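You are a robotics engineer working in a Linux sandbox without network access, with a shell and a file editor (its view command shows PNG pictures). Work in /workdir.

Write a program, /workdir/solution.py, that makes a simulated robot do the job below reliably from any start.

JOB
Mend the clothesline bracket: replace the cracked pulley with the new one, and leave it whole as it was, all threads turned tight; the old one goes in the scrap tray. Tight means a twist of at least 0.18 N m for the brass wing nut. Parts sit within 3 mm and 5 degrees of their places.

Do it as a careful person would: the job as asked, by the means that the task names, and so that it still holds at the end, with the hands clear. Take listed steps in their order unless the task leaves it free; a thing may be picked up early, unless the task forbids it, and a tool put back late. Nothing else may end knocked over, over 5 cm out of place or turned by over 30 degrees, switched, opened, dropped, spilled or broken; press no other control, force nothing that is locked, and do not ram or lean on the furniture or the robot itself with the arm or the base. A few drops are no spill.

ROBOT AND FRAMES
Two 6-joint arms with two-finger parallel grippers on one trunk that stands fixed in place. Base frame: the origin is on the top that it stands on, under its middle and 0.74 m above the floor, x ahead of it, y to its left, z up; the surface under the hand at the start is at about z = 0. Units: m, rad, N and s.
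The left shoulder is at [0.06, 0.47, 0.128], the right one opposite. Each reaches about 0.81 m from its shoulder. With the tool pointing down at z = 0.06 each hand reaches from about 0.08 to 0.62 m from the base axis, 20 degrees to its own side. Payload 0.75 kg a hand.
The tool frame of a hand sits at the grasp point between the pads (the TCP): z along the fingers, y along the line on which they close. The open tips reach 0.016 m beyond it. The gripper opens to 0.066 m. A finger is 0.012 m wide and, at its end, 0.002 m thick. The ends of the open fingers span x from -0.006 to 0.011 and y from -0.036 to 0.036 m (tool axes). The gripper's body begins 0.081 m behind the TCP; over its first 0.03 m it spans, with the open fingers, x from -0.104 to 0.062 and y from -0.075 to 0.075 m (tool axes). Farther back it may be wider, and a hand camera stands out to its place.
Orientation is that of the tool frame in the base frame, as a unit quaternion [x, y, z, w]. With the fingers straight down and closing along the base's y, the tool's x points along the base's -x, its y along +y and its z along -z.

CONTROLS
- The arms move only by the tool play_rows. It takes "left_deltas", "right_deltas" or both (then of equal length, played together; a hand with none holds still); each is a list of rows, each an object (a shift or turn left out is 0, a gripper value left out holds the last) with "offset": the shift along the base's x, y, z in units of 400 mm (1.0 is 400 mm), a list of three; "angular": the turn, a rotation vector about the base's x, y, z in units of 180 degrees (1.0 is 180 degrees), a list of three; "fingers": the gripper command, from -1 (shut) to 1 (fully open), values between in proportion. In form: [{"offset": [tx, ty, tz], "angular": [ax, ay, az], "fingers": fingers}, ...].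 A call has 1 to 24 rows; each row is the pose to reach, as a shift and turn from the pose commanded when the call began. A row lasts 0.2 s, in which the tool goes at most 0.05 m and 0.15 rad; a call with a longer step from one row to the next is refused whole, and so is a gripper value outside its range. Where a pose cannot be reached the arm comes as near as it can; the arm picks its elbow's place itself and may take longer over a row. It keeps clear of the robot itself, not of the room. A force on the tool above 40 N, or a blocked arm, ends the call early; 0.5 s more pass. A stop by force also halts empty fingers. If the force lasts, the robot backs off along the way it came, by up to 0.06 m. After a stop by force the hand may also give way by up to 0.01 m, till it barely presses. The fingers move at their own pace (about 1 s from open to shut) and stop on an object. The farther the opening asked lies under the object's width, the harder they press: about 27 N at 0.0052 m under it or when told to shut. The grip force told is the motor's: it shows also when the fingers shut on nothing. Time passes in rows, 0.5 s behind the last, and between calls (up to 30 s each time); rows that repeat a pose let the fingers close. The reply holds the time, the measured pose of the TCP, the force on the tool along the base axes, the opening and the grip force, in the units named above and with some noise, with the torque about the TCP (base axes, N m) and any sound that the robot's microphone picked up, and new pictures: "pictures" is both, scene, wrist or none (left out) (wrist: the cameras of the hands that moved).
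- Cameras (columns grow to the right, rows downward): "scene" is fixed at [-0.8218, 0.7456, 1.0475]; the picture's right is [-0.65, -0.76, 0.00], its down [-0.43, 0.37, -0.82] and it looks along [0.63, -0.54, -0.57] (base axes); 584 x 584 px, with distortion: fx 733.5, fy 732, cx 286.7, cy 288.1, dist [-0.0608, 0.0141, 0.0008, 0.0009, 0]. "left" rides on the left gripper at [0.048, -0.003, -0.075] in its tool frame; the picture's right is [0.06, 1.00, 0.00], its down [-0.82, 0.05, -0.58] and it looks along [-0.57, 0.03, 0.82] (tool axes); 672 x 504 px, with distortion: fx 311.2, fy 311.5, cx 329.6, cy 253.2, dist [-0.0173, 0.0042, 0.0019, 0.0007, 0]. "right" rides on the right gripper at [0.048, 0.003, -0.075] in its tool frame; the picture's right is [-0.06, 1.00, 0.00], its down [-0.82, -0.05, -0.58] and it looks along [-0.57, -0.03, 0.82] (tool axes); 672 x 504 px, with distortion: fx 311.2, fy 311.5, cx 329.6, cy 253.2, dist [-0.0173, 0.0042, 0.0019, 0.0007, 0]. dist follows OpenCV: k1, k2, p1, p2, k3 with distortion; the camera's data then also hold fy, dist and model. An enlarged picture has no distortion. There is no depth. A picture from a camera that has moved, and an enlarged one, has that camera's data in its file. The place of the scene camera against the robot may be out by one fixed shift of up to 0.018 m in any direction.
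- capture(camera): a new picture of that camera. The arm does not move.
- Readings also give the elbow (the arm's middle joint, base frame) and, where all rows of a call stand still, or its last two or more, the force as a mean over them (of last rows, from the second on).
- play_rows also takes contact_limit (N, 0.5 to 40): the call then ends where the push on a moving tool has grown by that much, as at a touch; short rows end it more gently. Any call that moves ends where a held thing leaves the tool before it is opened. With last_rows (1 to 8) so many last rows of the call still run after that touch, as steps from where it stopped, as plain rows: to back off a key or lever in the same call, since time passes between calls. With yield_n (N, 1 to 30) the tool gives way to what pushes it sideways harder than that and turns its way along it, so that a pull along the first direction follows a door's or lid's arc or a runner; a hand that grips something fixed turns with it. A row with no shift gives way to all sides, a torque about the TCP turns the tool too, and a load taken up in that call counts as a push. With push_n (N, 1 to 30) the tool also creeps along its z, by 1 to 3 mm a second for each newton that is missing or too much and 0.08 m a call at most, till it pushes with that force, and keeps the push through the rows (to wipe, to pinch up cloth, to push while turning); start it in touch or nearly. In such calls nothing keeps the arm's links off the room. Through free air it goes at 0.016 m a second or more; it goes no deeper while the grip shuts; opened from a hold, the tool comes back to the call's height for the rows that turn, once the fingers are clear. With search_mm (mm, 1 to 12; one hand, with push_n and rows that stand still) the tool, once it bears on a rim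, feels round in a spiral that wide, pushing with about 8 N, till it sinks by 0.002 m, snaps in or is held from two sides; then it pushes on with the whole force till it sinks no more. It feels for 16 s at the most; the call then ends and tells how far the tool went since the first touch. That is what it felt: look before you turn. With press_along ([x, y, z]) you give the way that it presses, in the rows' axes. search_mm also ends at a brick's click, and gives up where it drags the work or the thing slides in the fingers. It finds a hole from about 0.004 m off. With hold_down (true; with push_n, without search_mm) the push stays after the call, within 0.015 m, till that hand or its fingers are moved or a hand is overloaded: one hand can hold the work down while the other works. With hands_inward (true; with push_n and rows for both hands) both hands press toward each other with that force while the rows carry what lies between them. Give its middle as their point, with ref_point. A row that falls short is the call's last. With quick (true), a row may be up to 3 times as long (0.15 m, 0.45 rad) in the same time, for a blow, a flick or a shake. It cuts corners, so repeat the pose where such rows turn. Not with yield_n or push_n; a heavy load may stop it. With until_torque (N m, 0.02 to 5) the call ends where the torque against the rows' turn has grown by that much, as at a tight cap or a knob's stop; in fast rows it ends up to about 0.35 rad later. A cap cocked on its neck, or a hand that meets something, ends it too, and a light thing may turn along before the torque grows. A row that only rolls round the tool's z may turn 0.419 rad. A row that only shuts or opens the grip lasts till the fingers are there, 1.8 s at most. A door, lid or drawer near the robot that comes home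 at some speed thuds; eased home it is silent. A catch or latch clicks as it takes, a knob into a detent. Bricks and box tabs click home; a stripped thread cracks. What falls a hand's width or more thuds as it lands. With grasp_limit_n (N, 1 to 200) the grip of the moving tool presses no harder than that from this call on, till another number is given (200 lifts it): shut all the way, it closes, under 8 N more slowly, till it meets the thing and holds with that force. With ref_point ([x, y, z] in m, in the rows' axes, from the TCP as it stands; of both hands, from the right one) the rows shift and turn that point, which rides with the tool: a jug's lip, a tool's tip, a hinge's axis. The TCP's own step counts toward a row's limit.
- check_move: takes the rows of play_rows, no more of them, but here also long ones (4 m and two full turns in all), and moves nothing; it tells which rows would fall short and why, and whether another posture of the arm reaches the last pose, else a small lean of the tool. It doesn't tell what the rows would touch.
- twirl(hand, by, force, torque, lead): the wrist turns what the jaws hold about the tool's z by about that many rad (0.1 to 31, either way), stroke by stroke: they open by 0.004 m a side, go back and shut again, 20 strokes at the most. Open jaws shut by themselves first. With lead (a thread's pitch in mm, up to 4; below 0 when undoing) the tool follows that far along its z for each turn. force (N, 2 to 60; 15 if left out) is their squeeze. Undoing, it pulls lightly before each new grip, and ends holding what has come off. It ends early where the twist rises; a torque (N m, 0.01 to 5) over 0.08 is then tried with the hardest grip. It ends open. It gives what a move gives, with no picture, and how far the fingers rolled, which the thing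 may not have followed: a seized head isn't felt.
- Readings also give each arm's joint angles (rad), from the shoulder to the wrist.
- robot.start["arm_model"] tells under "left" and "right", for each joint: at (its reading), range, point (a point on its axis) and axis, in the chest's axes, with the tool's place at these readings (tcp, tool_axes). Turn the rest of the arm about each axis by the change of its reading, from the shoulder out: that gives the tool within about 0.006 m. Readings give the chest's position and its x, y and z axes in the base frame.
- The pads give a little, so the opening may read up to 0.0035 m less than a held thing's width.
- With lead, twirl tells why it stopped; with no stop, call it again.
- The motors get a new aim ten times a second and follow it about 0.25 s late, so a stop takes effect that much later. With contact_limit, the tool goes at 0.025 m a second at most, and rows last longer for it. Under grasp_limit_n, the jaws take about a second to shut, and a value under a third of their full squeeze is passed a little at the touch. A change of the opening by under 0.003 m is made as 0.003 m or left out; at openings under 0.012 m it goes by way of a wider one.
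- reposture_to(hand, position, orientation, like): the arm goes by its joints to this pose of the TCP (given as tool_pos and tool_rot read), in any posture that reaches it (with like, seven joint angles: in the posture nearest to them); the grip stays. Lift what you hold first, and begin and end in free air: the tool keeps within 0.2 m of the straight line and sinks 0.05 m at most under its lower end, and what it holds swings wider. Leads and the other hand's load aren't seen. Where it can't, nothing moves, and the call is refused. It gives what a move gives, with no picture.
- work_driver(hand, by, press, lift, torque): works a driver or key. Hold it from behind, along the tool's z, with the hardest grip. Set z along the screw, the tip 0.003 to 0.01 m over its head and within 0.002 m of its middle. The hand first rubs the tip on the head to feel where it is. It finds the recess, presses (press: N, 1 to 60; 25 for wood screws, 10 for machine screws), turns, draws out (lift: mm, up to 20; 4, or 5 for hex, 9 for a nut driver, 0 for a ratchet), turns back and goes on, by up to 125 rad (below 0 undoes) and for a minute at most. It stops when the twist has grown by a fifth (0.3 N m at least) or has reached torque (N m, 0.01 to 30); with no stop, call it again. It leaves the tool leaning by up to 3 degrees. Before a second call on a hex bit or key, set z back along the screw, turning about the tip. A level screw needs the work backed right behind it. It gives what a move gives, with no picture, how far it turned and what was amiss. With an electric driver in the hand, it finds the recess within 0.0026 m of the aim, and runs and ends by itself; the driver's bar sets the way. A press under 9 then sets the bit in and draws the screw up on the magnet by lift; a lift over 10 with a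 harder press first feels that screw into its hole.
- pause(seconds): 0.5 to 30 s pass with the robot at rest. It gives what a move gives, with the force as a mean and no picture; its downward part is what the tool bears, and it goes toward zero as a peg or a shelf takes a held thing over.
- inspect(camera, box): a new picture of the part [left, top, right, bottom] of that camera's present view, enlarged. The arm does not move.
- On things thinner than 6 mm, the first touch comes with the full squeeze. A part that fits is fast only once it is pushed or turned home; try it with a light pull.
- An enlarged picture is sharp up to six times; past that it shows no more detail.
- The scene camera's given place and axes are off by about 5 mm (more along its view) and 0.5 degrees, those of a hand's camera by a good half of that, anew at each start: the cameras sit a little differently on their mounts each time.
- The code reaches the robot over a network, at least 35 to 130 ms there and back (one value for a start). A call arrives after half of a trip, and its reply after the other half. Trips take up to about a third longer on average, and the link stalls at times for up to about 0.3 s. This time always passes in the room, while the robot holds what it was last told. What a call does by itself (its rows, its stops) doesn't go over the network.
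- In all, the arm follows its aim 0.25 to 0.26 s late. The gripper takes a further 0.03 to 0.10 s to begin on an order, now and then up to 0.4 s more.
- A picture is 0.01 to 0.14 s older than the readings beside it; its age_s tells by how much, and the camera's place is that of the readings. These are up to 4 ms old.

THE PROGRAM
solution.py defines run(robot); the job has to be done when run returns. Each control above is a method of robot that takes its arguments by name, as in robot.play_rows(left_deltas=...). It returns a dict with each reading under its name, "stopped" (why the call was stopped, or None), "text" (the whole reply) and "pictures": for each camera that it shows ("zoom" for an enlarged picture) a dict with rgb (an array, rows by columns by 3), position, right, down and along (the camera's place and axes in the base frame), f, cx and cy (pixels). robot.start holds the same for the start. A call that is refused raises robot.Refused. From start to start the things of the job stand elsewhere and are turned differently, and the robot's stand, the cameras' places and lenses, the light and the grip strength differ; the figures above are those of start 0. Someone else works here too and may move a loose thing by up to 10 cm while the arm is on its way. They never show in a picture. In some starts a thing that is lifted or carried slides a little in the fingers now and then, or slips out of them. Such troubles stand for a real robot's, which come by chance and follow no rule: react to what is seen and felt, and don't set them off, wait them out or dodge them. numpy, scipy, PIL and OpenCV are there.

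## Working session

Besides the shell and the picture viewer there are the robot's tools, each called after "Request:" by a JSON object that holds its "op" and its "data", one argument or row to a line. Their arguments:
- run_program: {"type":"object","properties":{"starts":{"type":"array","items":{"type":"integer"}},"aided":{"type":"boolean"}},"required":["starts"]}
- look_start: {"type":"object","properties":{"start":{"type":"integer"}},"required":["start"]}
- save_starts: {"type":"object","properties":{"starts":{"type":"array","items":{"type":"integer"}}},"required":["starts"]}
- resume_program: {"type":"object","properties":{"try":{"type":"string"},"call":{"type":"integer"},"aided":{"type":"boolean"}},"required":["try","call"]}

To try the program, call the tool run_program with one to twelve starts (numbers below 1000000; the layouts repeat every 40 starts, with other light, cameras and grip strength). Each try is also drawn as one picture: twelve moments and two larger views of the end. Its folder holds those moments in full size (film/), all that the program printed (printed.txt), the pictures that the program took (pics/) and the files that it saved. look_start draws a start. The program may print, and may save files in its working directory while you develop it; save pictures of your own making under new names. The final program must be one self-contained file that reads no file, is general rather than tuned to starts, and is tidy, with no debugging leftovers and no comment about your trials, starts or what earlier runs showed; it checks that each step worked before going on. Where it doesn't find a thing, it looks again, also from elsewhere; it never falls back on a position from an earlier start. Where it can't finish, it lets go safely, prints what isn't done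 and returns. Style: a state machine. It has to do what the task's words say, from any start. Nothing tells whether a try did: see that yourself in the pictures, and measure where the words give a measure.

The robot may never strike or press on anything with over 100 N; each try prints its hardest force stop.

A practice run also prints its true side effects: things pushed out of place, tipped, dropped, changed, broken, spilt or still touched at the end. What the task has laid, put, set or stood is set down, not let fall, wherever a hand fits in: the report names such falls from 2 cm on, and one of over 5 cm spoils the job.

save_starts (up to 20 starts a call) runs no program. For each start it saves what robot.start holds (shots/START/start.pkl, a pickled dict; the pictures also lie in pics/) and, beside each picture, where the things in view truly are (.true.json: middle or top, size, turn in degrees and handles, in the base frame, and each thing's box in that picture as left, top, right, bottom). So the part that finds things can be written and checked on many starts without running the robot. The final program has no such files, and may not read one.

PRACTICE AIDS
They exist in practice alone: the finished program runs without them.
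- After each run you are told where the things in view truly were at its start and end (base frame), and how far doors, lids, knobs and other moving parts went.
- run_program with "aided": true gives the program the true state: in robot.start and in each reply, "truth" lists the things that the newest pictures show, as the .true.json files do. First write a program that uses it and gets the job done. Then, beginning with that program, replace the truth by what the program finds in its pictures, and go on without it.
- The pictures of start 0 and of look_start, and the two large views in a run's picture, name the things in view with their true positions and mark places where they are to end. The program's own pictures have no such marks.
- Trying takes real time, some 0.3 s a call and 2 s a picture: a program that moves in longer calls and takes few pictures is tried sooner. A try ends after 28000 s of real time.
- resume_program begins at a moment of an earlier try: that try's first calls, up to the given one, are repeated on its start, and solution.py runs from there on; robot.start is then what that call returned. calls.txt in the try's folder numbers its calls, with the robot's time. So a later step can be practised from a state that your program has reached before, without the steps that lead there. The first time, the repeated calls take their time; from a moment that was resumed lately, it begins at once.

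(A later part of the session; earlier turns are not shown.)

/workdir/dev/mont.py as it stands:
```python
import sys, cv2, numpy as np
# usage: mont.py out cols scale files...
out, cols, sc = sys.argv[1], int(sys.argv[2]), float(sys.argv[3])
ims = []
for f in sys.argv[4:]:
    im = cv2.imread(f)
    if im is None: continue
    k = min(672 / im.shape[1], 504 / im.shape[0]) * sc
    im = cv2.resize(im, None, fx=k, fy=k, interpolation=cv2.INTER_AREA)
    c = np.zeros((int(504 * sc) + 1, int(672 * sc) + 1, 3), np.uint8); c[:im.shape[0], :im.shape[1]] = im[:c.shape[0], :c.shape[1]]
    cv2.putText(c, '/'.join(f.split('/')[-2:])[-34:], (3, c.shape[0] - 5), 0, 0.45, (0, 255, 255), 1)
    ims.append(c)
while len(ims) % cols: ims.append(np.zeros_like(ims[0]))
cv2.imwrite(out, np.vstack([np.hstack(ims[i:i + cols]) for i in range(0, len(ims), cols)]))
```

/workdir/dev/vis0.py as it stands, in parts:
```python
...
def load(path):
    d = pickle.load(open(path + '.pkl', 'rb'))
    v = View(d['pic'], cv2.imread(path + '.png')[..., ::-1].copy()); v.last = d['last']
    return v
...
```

```bash
cd /workdir/dev; for i in 10 11 12 14; do echo "== $i"; cat e$i.py; done; cd ..; python3 dev/mont.py pics/v.png 4 0.6 runs/009_start0/{u0,u1,u2,paa,paz,pab,pbb,s1}.png runs/011_start0/{b0,b1,b3,b5,c0,c2,c4,c6}.png; ls runs/009_start0 runs/011_start0 runs/014_start0 | tr '\n' ' '
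```

```text
== 10
def servo(a, want, n=3):
    a.shake(a.aim, AMP)
    for i in range(n):
        c = np.array(a.snap(None)[0]['centre']); e = np.array(want) - c
        if abs(e[:2]).max() < 5e-4: break
        a.shake(a.ik(moved(a.cmd(), np.r_[e, 0, 0, 0]), a.aim), AMP)
def run(robot):
    robot = Recorder(robot); a = Arm1(robot, 'right'); Y = np.pi / 2; a.watch = ('crack',)
    for off in ([.002, 0], [0, .003], [-.004, 0], [0.003, -0.003], [0, 0]):
        dbg('--- off', off)
        servo(a, [0.195 + off[0], -0.105 + off[1], 0.103]); a.snap(None); top = a.aim.copy()
        a.seek(8, 6); a.snap(None)
        if a.pose[2, 3] > 0.084: a.seek(8, 6); a.snap(None)
        if off == [0, 0]: break
        a.shift([0, 0, .025], step=0.005); a.shift([0, 0, .015], step=0.005); a.show('out')
    a.grip(0.066); a.shift([0, 0, .08]); a.watch = ('bar',)
    a.line(fix(down([0.102, -0.196, 0.16], Y))); a.line(fix(down([0.102, -0.196, 0.04], Y))); a.grip(0.04); a.fine(fix(down([0.102, -0.196, 0.03], Y))); a.shift([0, 0, -0.014]); a.show('at'); a.grip(0); a.snap('b6')
    a.shift([0, 0, .14]); a.line(fix(down([0.195, -0.105, 0.16], Y)));  a.shift([0, 0, -.03]); a.snap('b7')
    for off in ([0, 0], [.002, 0], [0, .003], [-.003, -0.002], [0, 0]):
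        dbg('--- off', off)
        servo(a, [0.195 + off[0], -0.105 + off[1], 0.113]); a.snap('b8'); top = a.aim.copy()
        a.seek(8, 6); a.snap(None)
        if a.pose[2, 3] > 0.099: a.seek(8, 6); a.snap(None)
        a.shift([0, 0, .02], step=0.005); a.shift([0, 0, .015], step=0.005); a.show('out')
    robot.save()
== 11
def near(a, p):
    T = a.snap(None); return min(T, key=lambda t: np.hypot(*(np.array(t['centre'][:2]) - p[:2])))
def servo(a, want, n=3):
    a.shake(a.aim, AMP)
    for i in range(n):
        c = np.array(near(a, want)['centre']); e = np.array(want) - c
        if abs(e[:2]).max() < 5e-4: break
        a.shake(a.ik(moved(a.cmd(), np.r_[e, 0, 0, 0]), a.aim), AMP)
def run(robot):
    robot = Recorder(robot); a = Arm1(robot, 'right'); Y = np.pi / 2; a.watch = ('bar',)
    servo(a, [0.195, -0.106, 0.113]); a.seek(8, 6); a.snap(None); a.grip(0.046); a.shift([0, 0, .07]); a.watch = ('nut',)
    y = np.radians(68); K = ((0.001, 0.0062, 0.0012), (-0.2, -2.4, -0.1))
    a.line(fix(down([0.29, -0.263, 0.16], y), *K)); a.shift([0, 0, -.11]); O = frame(np.eye(3), [-0.003, 0, 0]); a.fine(fix(down([0.29, -0.263, 0.034], y), *K) @ O); a.fine(fix(down([0.29, -0.263, 0.021], y), *K) @ O); a.snap('n0', [230, 110, 450, 310]); a.grip(0); a.snap('n1', [230, 110, 450, 310])
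    if a.width < 0.011: return
    a.shift([0, 0, .13]); a.line(fix(down([0.195, -0.195, 0.14], Y), *K)); a.snap('n2', [230, 110, 450, 310])
    for off in ([0, 0], [.002, 0], [0, .002], [-.003, 0], [0, -.004], [0.002, 0.003], [0, 0]):
        dbg('--- off', off)
        servo(a, [0.195 + off[0], -0.195 + off[1], 0.120]); a.snap(None)
        a.seek(5, 5); a.snap(None)
        a.shift([0, 0, .02], step=0.005); a.show('out')
    servo(a, [0.195, -0.195, 0.120]); a.seek(5, 5); a.snap('n3')
    for i in range(11):
        a.roll(np.pi, -0.0005, **({'push_n': 3} if i == 0 else {})); a.show('on %d' % i)
        if i == 0: a.aim = a.q.copy()
        a.snap(None); a.grip(0.046); a.roll(-np.pi); a.shake(a.aim, AMP); a.grip(0)
        if a.width < 0.011: return
    robot.save()
== 12
def run(robot):
    robot = Recorder(robot); a = Arm1(robot, 'right'); Y = np.pi / 2
    K = ((0.001, 0.0062, 0.0012), (-0.2, -2.4, -0.1)); O = frame(np.eye(3), [-0.001, 0, 0])
    y = np.radians(a.snap(None)[-1]['yaw'] + 180); z = 0.1145
    for i in range(13):
        a.roll(-np.pi)
        if i == 0: a.line(fix(down([0.195, -0.195, z], y), *K) @ O)
        a.fine(fix(down([0.195, -0.195, z], y), *K) @ O, tries=2); a.grip(0); z -= 0.0005
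        if a.width < 0.011: return
        if i < 11:
            a.roll(np.pi, -0.0005, until_torque=0.1); a.show('on %d' % i); a.snap(None)
            if a.last['stopped']: break
        else:
            for k in range(31):
                a.roll(0.1); a.show('t'); a.snap(None)
                if a.torque[2] > 0.25: robot.save(); return
        a.grip(0.046)
    robot.save()
== 14
def run(robot):
    robot = Recorder(robot); a = Arm1(robot, 'right'); b = Arm1(robot, 'left'); Y = np.pi / 2
    b.line(down([0.25, 0.30, 0.30])); b.line(down([0.25, 0.26, 0.30], -Y))
    b.line(down([0.25, 0.2, 0.36], -Y) @ frame(turn([0, -1.1, 0]), [0, 0, 0])); b.show('b')
    a.line(down([0.25, -0.16, 0.30]))
    for i, y in enumerate((0, Y)):
        a.line(down([0.25, -0.16, 0.30], y)); b.take(a.last); b.snap('h%d' % i)
    a.line(down([0.25, -0.3, 0.30]))
    b.line(down([0.2, 0.26, 0.25], -Y) @ frame(turn([0, -.8, 0]), [0, 0, 0])); b.line(down([0.1, 0.24, 0.2], -Y - .3) @ frame(turn([0, -1.1, 0]), [0, 0, 0])); b.snap('pole')
    b.line(down([0.25, 0.30, 0.30]))
    a.line(down([0.12, -0.15, 0.15])); a.line(down([0.12, -0.15, 0.15]) @ frame(turn([0, -.6, 0]), [0, 0, 0])); a.snap('side0')
    a.line(down([0.11, -0.18, 0.13]) @ frame(turn([0, -.9, 0]), [0, 0, 0])); a.snap('side1')
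    a.line(down([0.14, -0.0, 0.15], 0.2) @ frame(turn([0, -.6, 0]), [0, 0, 0])); a.snap('side2')
    for P in ([0.06, 0, 0.02], [0.08, 0, 0.02], [0.1, 0, 0.02], [0.12, 0, 0.02], [0.1, 0, 0.1], [0.1, 0, 0.15], [0.07, 0, 0.15], [0.04, 0, 0.15], [-0.08, -0.122, 0.02], [0.01, -0.338, 0.02]):
        for y in (0, Y, -Y):
            d = gap(down(P, y), a.cmd()); r = robot.check_move(right_deltas=[{'offset': (d[:3] / .4).tolist(), 'angular': (d[3:] / np.pi).tolist()}]); dbg(P, round(y, 1), r['text'][:230].replace('\n', ' | '), list(r) if y == 0 and P[0] == 0.06 else '')
    robot.save()
runs/009_start0: calls.txt dbg.txt film film.png log.pkl paa.pkl paa.png pab.pkl pab.png pah.pkl pah.png paz.pkl paz.png pba.pkl pba.png pbb.pkl pbb.png pbh.pkl pbh.png pbz.pkl pbz.png pics printed.txt s0.pkl s0.png s1.pkl s1.png s2.pkl s2.png s3.pkl s3.png solution.py u0.pkl u0.png u1.pkl u1.png u2.pkl u2.png  runs/011_start0: b0.pkl b0.png b1.pkl b1.png b2_4.pkl b2_4.png b2_7.pkl b2_7.png b3.pkl b3.png b4.pkl b4.png b5.pkl b5.png c0.pkl c0.png c1.pkl c1.png c2.pkl c2.png c3.pkl c3.png c4.pkl c4.png c5_4.pkl c5_4.png c5_7.pkl c5_7.png c6.pkl c6.png c7.pkl c7.png c8.pkl c8.png c9.pkl c9.png calls.txt dbg.txt film film.png log.pkl pics printed.txt solution.py  runs/014_start0: calls.txt dbg.txt film film.png log.pkl n0.pkl n0.png n1.pkl n1.png n2.pkl n2.png n3.pkl n3.png pics printed.txt solution.py 
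```

View /workdir/pics/v.png

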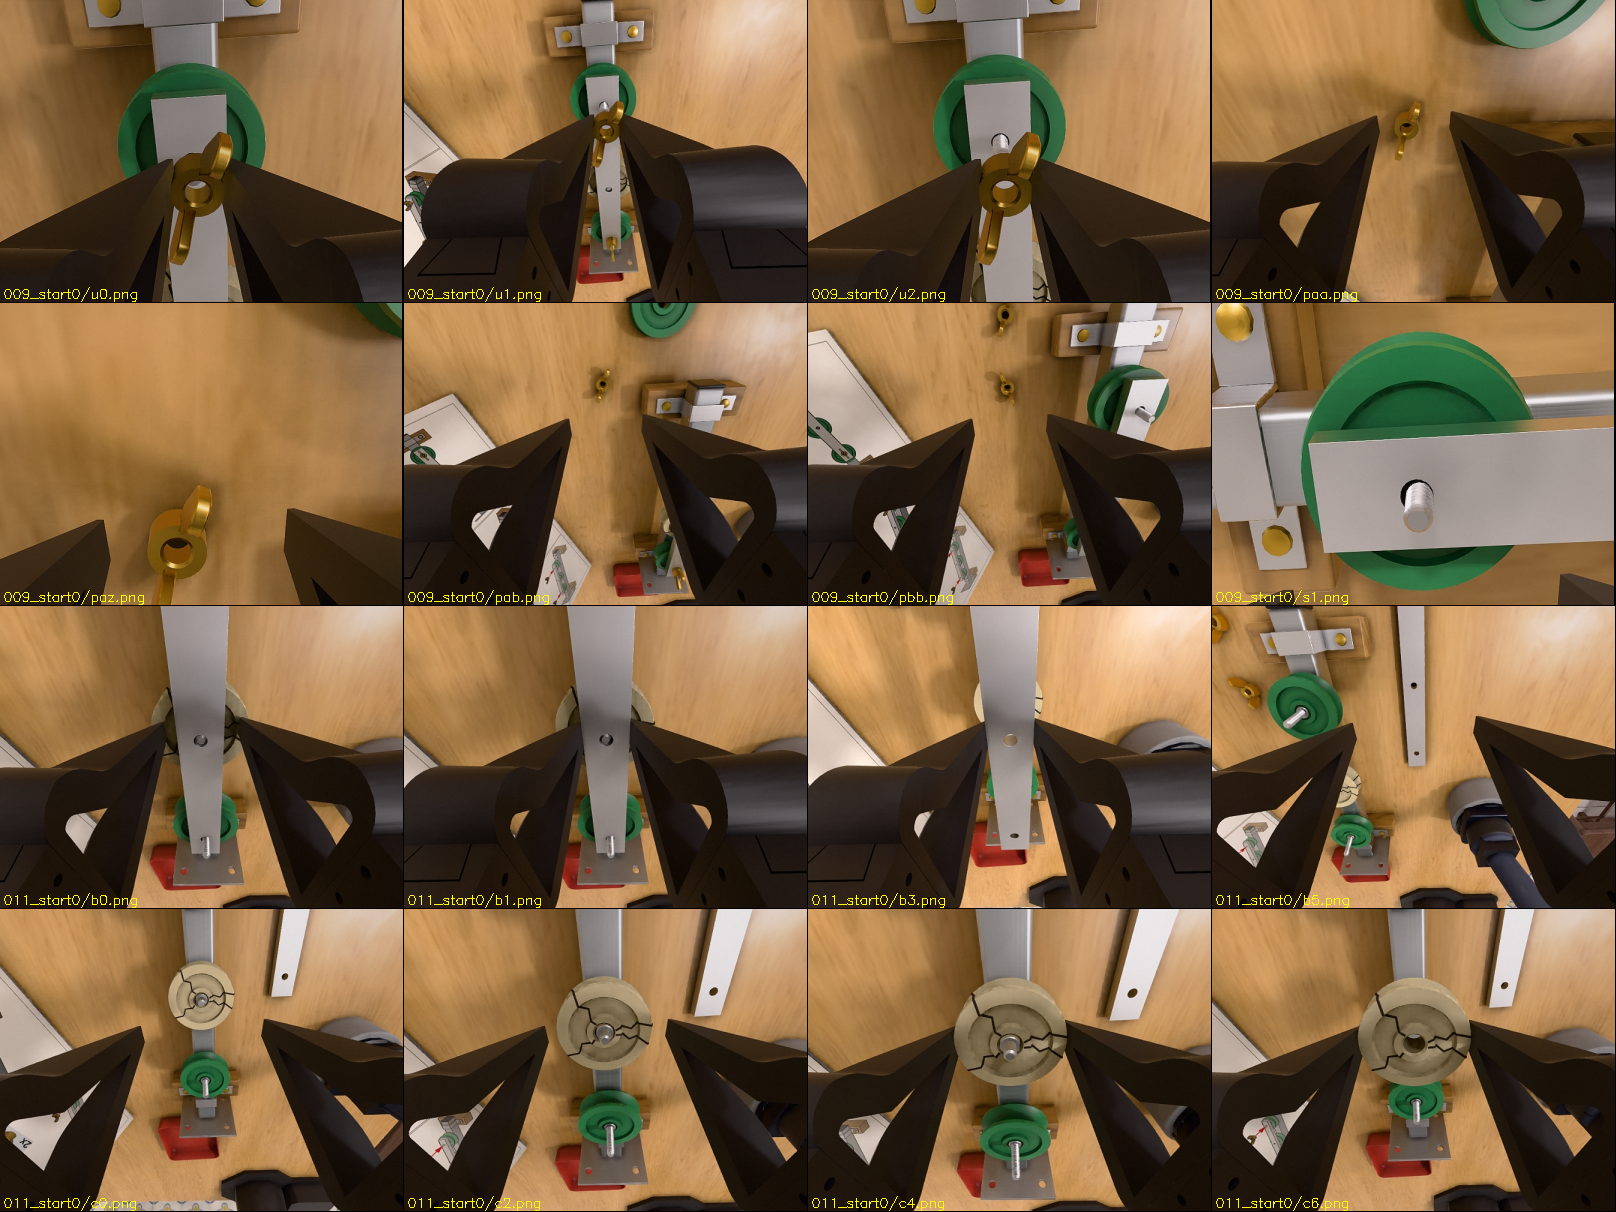

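```bash
cd /workdir/dev; cat > col0.py <<'E'
from vis0 import *
def gain(ims):
    P = np.vstack([cv2.blur(im, (5, 5))[:250:4, ::4].reshape(-1, 3) for im in ims]).astype(float) + 1
    ok = (P[:, 0] > 50) & (P[:, 2] < .62 * P[:, 0]) & (P[:, 1] > .5 * P[:, 0]) & (P[:, 1] < 1.0 * P[:, 0])
    return np.array([175, 125, 60.]) / np.median(P[ok], 0)
G = {}
for st in (0, 3, 13, 15, 22, 23, 25, 27, 30, 33):
    for h in ('left', 'right'):
        ims = [cv2.imread(f'../runs/019_start{st}/{h}_{i}.png')[..., ::-1].copy() for i in 'p123']
        G[st, h] = gain(ims); print(st, h, (np.array([175, 125, 60]) / G[st, h]).round(), [(np.array([175, 125, 60]) / gain([im])).round().astype(int).tolist() for im in ims])
pickle.dump(G, open('gains.pkl', 'wb'))
out = []
for f, k in (('009_start0/paa', (0, 'right')), ('009_start0/pbb', (0, 'right')), ('011_start0/b5', (0, 'right')), ('019_start25/left_2', (25, 'left'))):
    im = cv2.GaussianBlur(cv2.imread(f'../runs/{f}.png')[..., ::-1].astype(np.float32), (0, 0), .8) * G[k]
    r, g, b = im[..., 0], im[..., 1], im[..., 2]
    a = np.clip((b + 2) / (g + 4) / .7, 0, 1) * 255; c = np.clip((g / (r + 1) - .5) / .4, 0, 1) * 255
    out.append(np.vstack([np.clip(im[..., ::-1], 0, 255)[:330, 130:530], cv2.applyColorMap(a.astype(np.uint8), cv2.COLORMAP_TURBO)[:330, 130:530], cv2.applyColorMap(c.astype(np.uint8), cv2.COLORMAP_TURBO)[:330, 130:530]]).astype(np.uint8))
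cv2.imwrite('../pics/v.png', np.hstack(out))
E
python3 col0.py
```

```text
0 left [182. 135.  79.] [[181, 133, 77], [177, 131, 76], [182, 135, 79], [201, 149, 88]]
0 right [178. 132.  78.] [[184, 136, 80], [173, 128, 75], [171, 127, 75], [179, 132, 78]]
3 left [183. 131.  80.] [[184, 132, 80], [193, 139, 85], [174, 126, 77], [177, 125, 70]]
3 right [146. 113.  70.] [[154, 119, 75], [146, 113, 70], [163, 126, 79], [116, 86, 49]]
13 left [187. 142.  86.] [[192, 147, 89], [195, 149, 89], [179, 137, 83], [158, 118, 64]]
13 right [184. 144.  86.] [[190, 149, 91], [188, 147, 88], [180, 141, 84], [170, 130, 72]]
15 left [158. 119.  69.] [[161, 121, 71], [169, 128, 76], [152, 115, 66], [144, 107, 58]]
15 right [158. 122.  69.] [[172, 133, 77], [172, 133, 77], [148, 114, 64], [133, 100, 52]]
22 left [188. 139.  80.] [[193, 143, 82], [185, 137, 79], [187, 138, 79], [181, 133, 72]]
22 right [184. 136.  77.] [[194, 143, 82], [184, 136, 78], [179, 132, 75], [170, 124, 66]]
23 left [142. 106.  55.] [[146, 108, 57], [142, 105, 55], [137, 102, 53], [147, 110, 58]]
23 right [144. 106.  57.] [[145, 107, 58], [144, 107, 58], [143, 106, 57], [142, 105, 57]]
25 left [135. 115.  70.] [[135, 115, 70], [139, 118, 73], [139, 118, 72], [129, 109, 67]]
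25 right [189. 145.  82.] [[206, 158, 90], [196, 150, 85], [176, 134, 74], [184, 140, 79]]
27 left [184. 138.  80.] [[181, 135, 78], [179, 134, 77], [201, 151, 87], [187, 140, 82]]
27 right [208. 155.  92.] [[215, 160, 95], [204, 152, 90], [191, 143, 84], [212, 159, 94]]
30 left [165. 118.  66.] [[160, 114, 63], [153, 108, 60], [170, 122, 70], [179, 128, 74]]
30 right [163. 117.  68.] [[166, 119, 69], [155, 111, 63], [164, 118, 69], [171, 124, 73]]
33 left [134. 101.  51.] [[141, 105, 53], [130, 97, 48], [138, 103, 53], [132, 99, 51]]
33 right [152. 112.  57.] [[164, 121, 62], [144, 106, 52], [149, 110, 55], [154, 114, 58]]
```

View /workdir/pics/v.png

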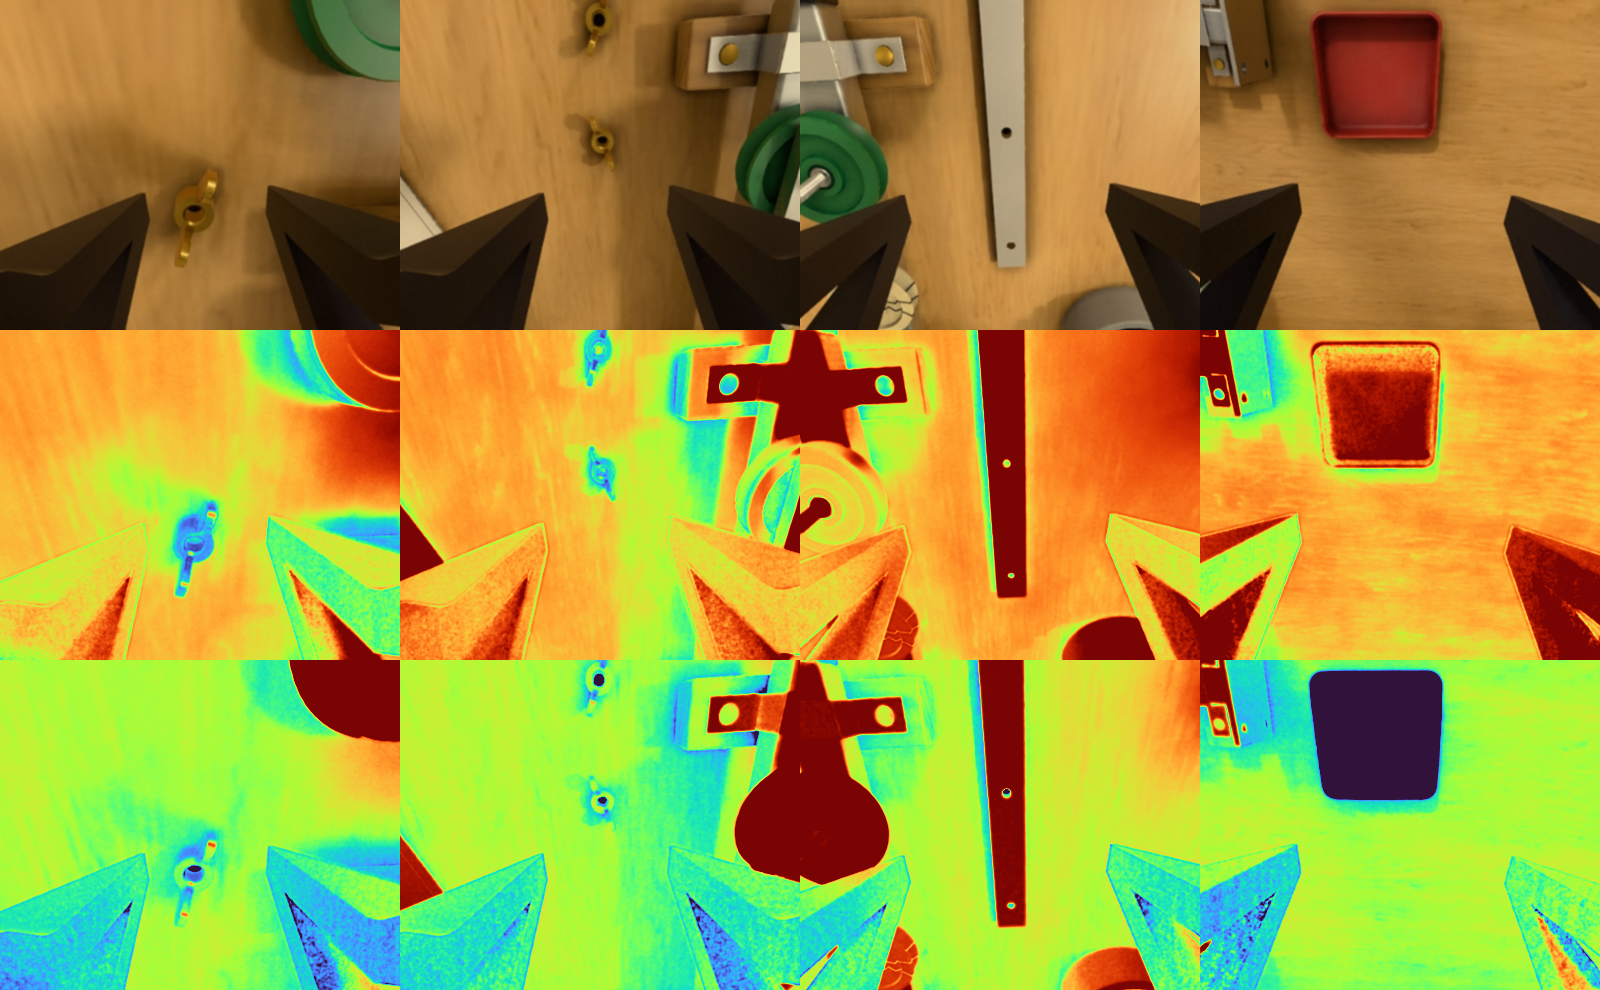

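```bash
cd /workdir/dev; cat > col1.py <<'E'
from vis0 import *
G = pickle.load(open('gains.pkl', 'rb'))
for (st, h), g0 in G.items():
    if st in (3, 15, 27): continue
    P = np.vstack([cv2.GaussianBlur(cv2.imread(f'../runs/019_start{st}/{h}_{i}.png')[..., ::-1].astype(np.float32), (0, 0), 1)[:190].reshape(-1, 3) for i in '23']) * g0
    r, g, b = P.T; ok = (g > .55 * r) & (g < .8 * r) & (b < .65 * g)
    print(st, h[0], ' '.join('%d:%2.0f/%3.0f(%2.0f)' % (k, np.median(b[m]), np.median(r[m]), np.percentile(b[m], 5)) if (m := ok & (abs(g - k) < 3)).sum() > 30 else '' for k in (45, 60, 75, 90, 105, 120, 135)))
out = []
for f, k in (('009_start0/paa', (0, 'right')), ('009_start0/pbb', (0, 'right')), ('009_start0/u1', (0, 'right')), ('009_start0/paz', (0, 'right'))):
    im = cv2.GaussianBlur(cv2.imread(f'../runs/{f}.png')[..., ::-1].astype(np.float32), (0, 0), .8) * G[k]
    r, g, b = im[..., 0], im[..., 1], im[..., 2]
    a = np.clip((.58 * g - 13 - b + 20) / 50, 0, 1) * 255; c = np.clip((.0012 * g * g + .33 * g - b + .5 * (g - .72 * r) + 20) / 50, 0, 1) * 255
    sl = np.s_[:330, 130:530] if 'z' not in f else np.s_[170:500, 130:530]
    out.append(np.vstack([cv2.applyColorMap(a.astype(np.uint8), cv2.COLORMAP_TURBO)[sl], cv2.applyColorMap(c.astype(np.uint8), cv2.COLORMAP_TURBO)[sl]]).astype(np.uint8))
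cv2.imwrite('../pics/v.png', np.hstack(out))
E
python3 col1.py
```

```text
0 l 45:14/ 69( 7) 60:20/ 93(17) 75:29/112(25) 90:38/131(34) 105:47/149(43) 120:57/169(53) 135:66/189(63)
0 r 45:14/ 68( 9) 60:21/ 90(13) 75:28/112(22) 90:37/130(33) 105:47/149(44) 120:57/169(54) 135:66/188(63)
13 l 45:11/ 69( 8) 60:18/ 91(16) 75:26/112(23) 90:36/130(32) 105:46/150(42) 120:58/168(54) 135:75/181(70)
13 r 45:11/ 71( 8) 60:19/ 92(16) 75:27/112(23) 90:37/131(32) 105:44/152(41) 120:56/169(53) 135:73/184(66)
22 l 45:10/ 70( 7) 60:18/ 91(12) 75:26/112(21) 90:36/131(31) 105:46/150(41) 120:56/170(50) 135:70/185(66)
22 r 45:11/ 72( 7) 60:18/ 93(15) 75:27/113(22) 90:37/132(32) 105:44/153(41) 120:57/169(54) 135:76/183(68)
23 l 45:12/ 72( 6) 60:19/ 93(14) 75:28/113(24) 90:38/132(31) 105:48/151(43) 120:57/170(54) 135:67/189(63)
23 r 45:12/ 69( 4) 60:18/ 92(10) 75:27/112(22) 90:36/131(31) 105:47/149(44) 120:57/169(54) 135:68/185(64)
25 l 45:12/ 72( 9) 60:19/ 92(15) 75:28/113(22) 90:37/132(33) 105:48/151(44) 120:58/170(54) 135:67/188(63)
25 r 45:13/ 69( 7) 60:19/ 92(14) 75:28/113(24) 90:37/132(33) 105:47/152(43) 120:57/170(54) 135:67/186(64)
30 l 45:12/ 72( 6) 60:19/ 92(15) 75:28/113(23) 90:37/133(34) 105:47/152(44) 120:57/170(54) 135:67/189(63)
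30 r 45:15/ 69( 6) 60:19/ 92(11) 75:27/113(23) 90:36/132(32) 105:46/151(43) 120:56/169(53) 135:67/186(63)
33 l 45:15/ 67( 7) 60:17/ 92(14) 75:26/113(20) 90:35/133(32) 105:46/152(42) 120:57/170(53) 135:67/186(64)
33 r 45:23/ 63( 8) 60:18/ 89( 9) 75:25/112(18) 90:34/132(29) 105:44/150(40) 120:55/168(52) 135:66/185(63)
```

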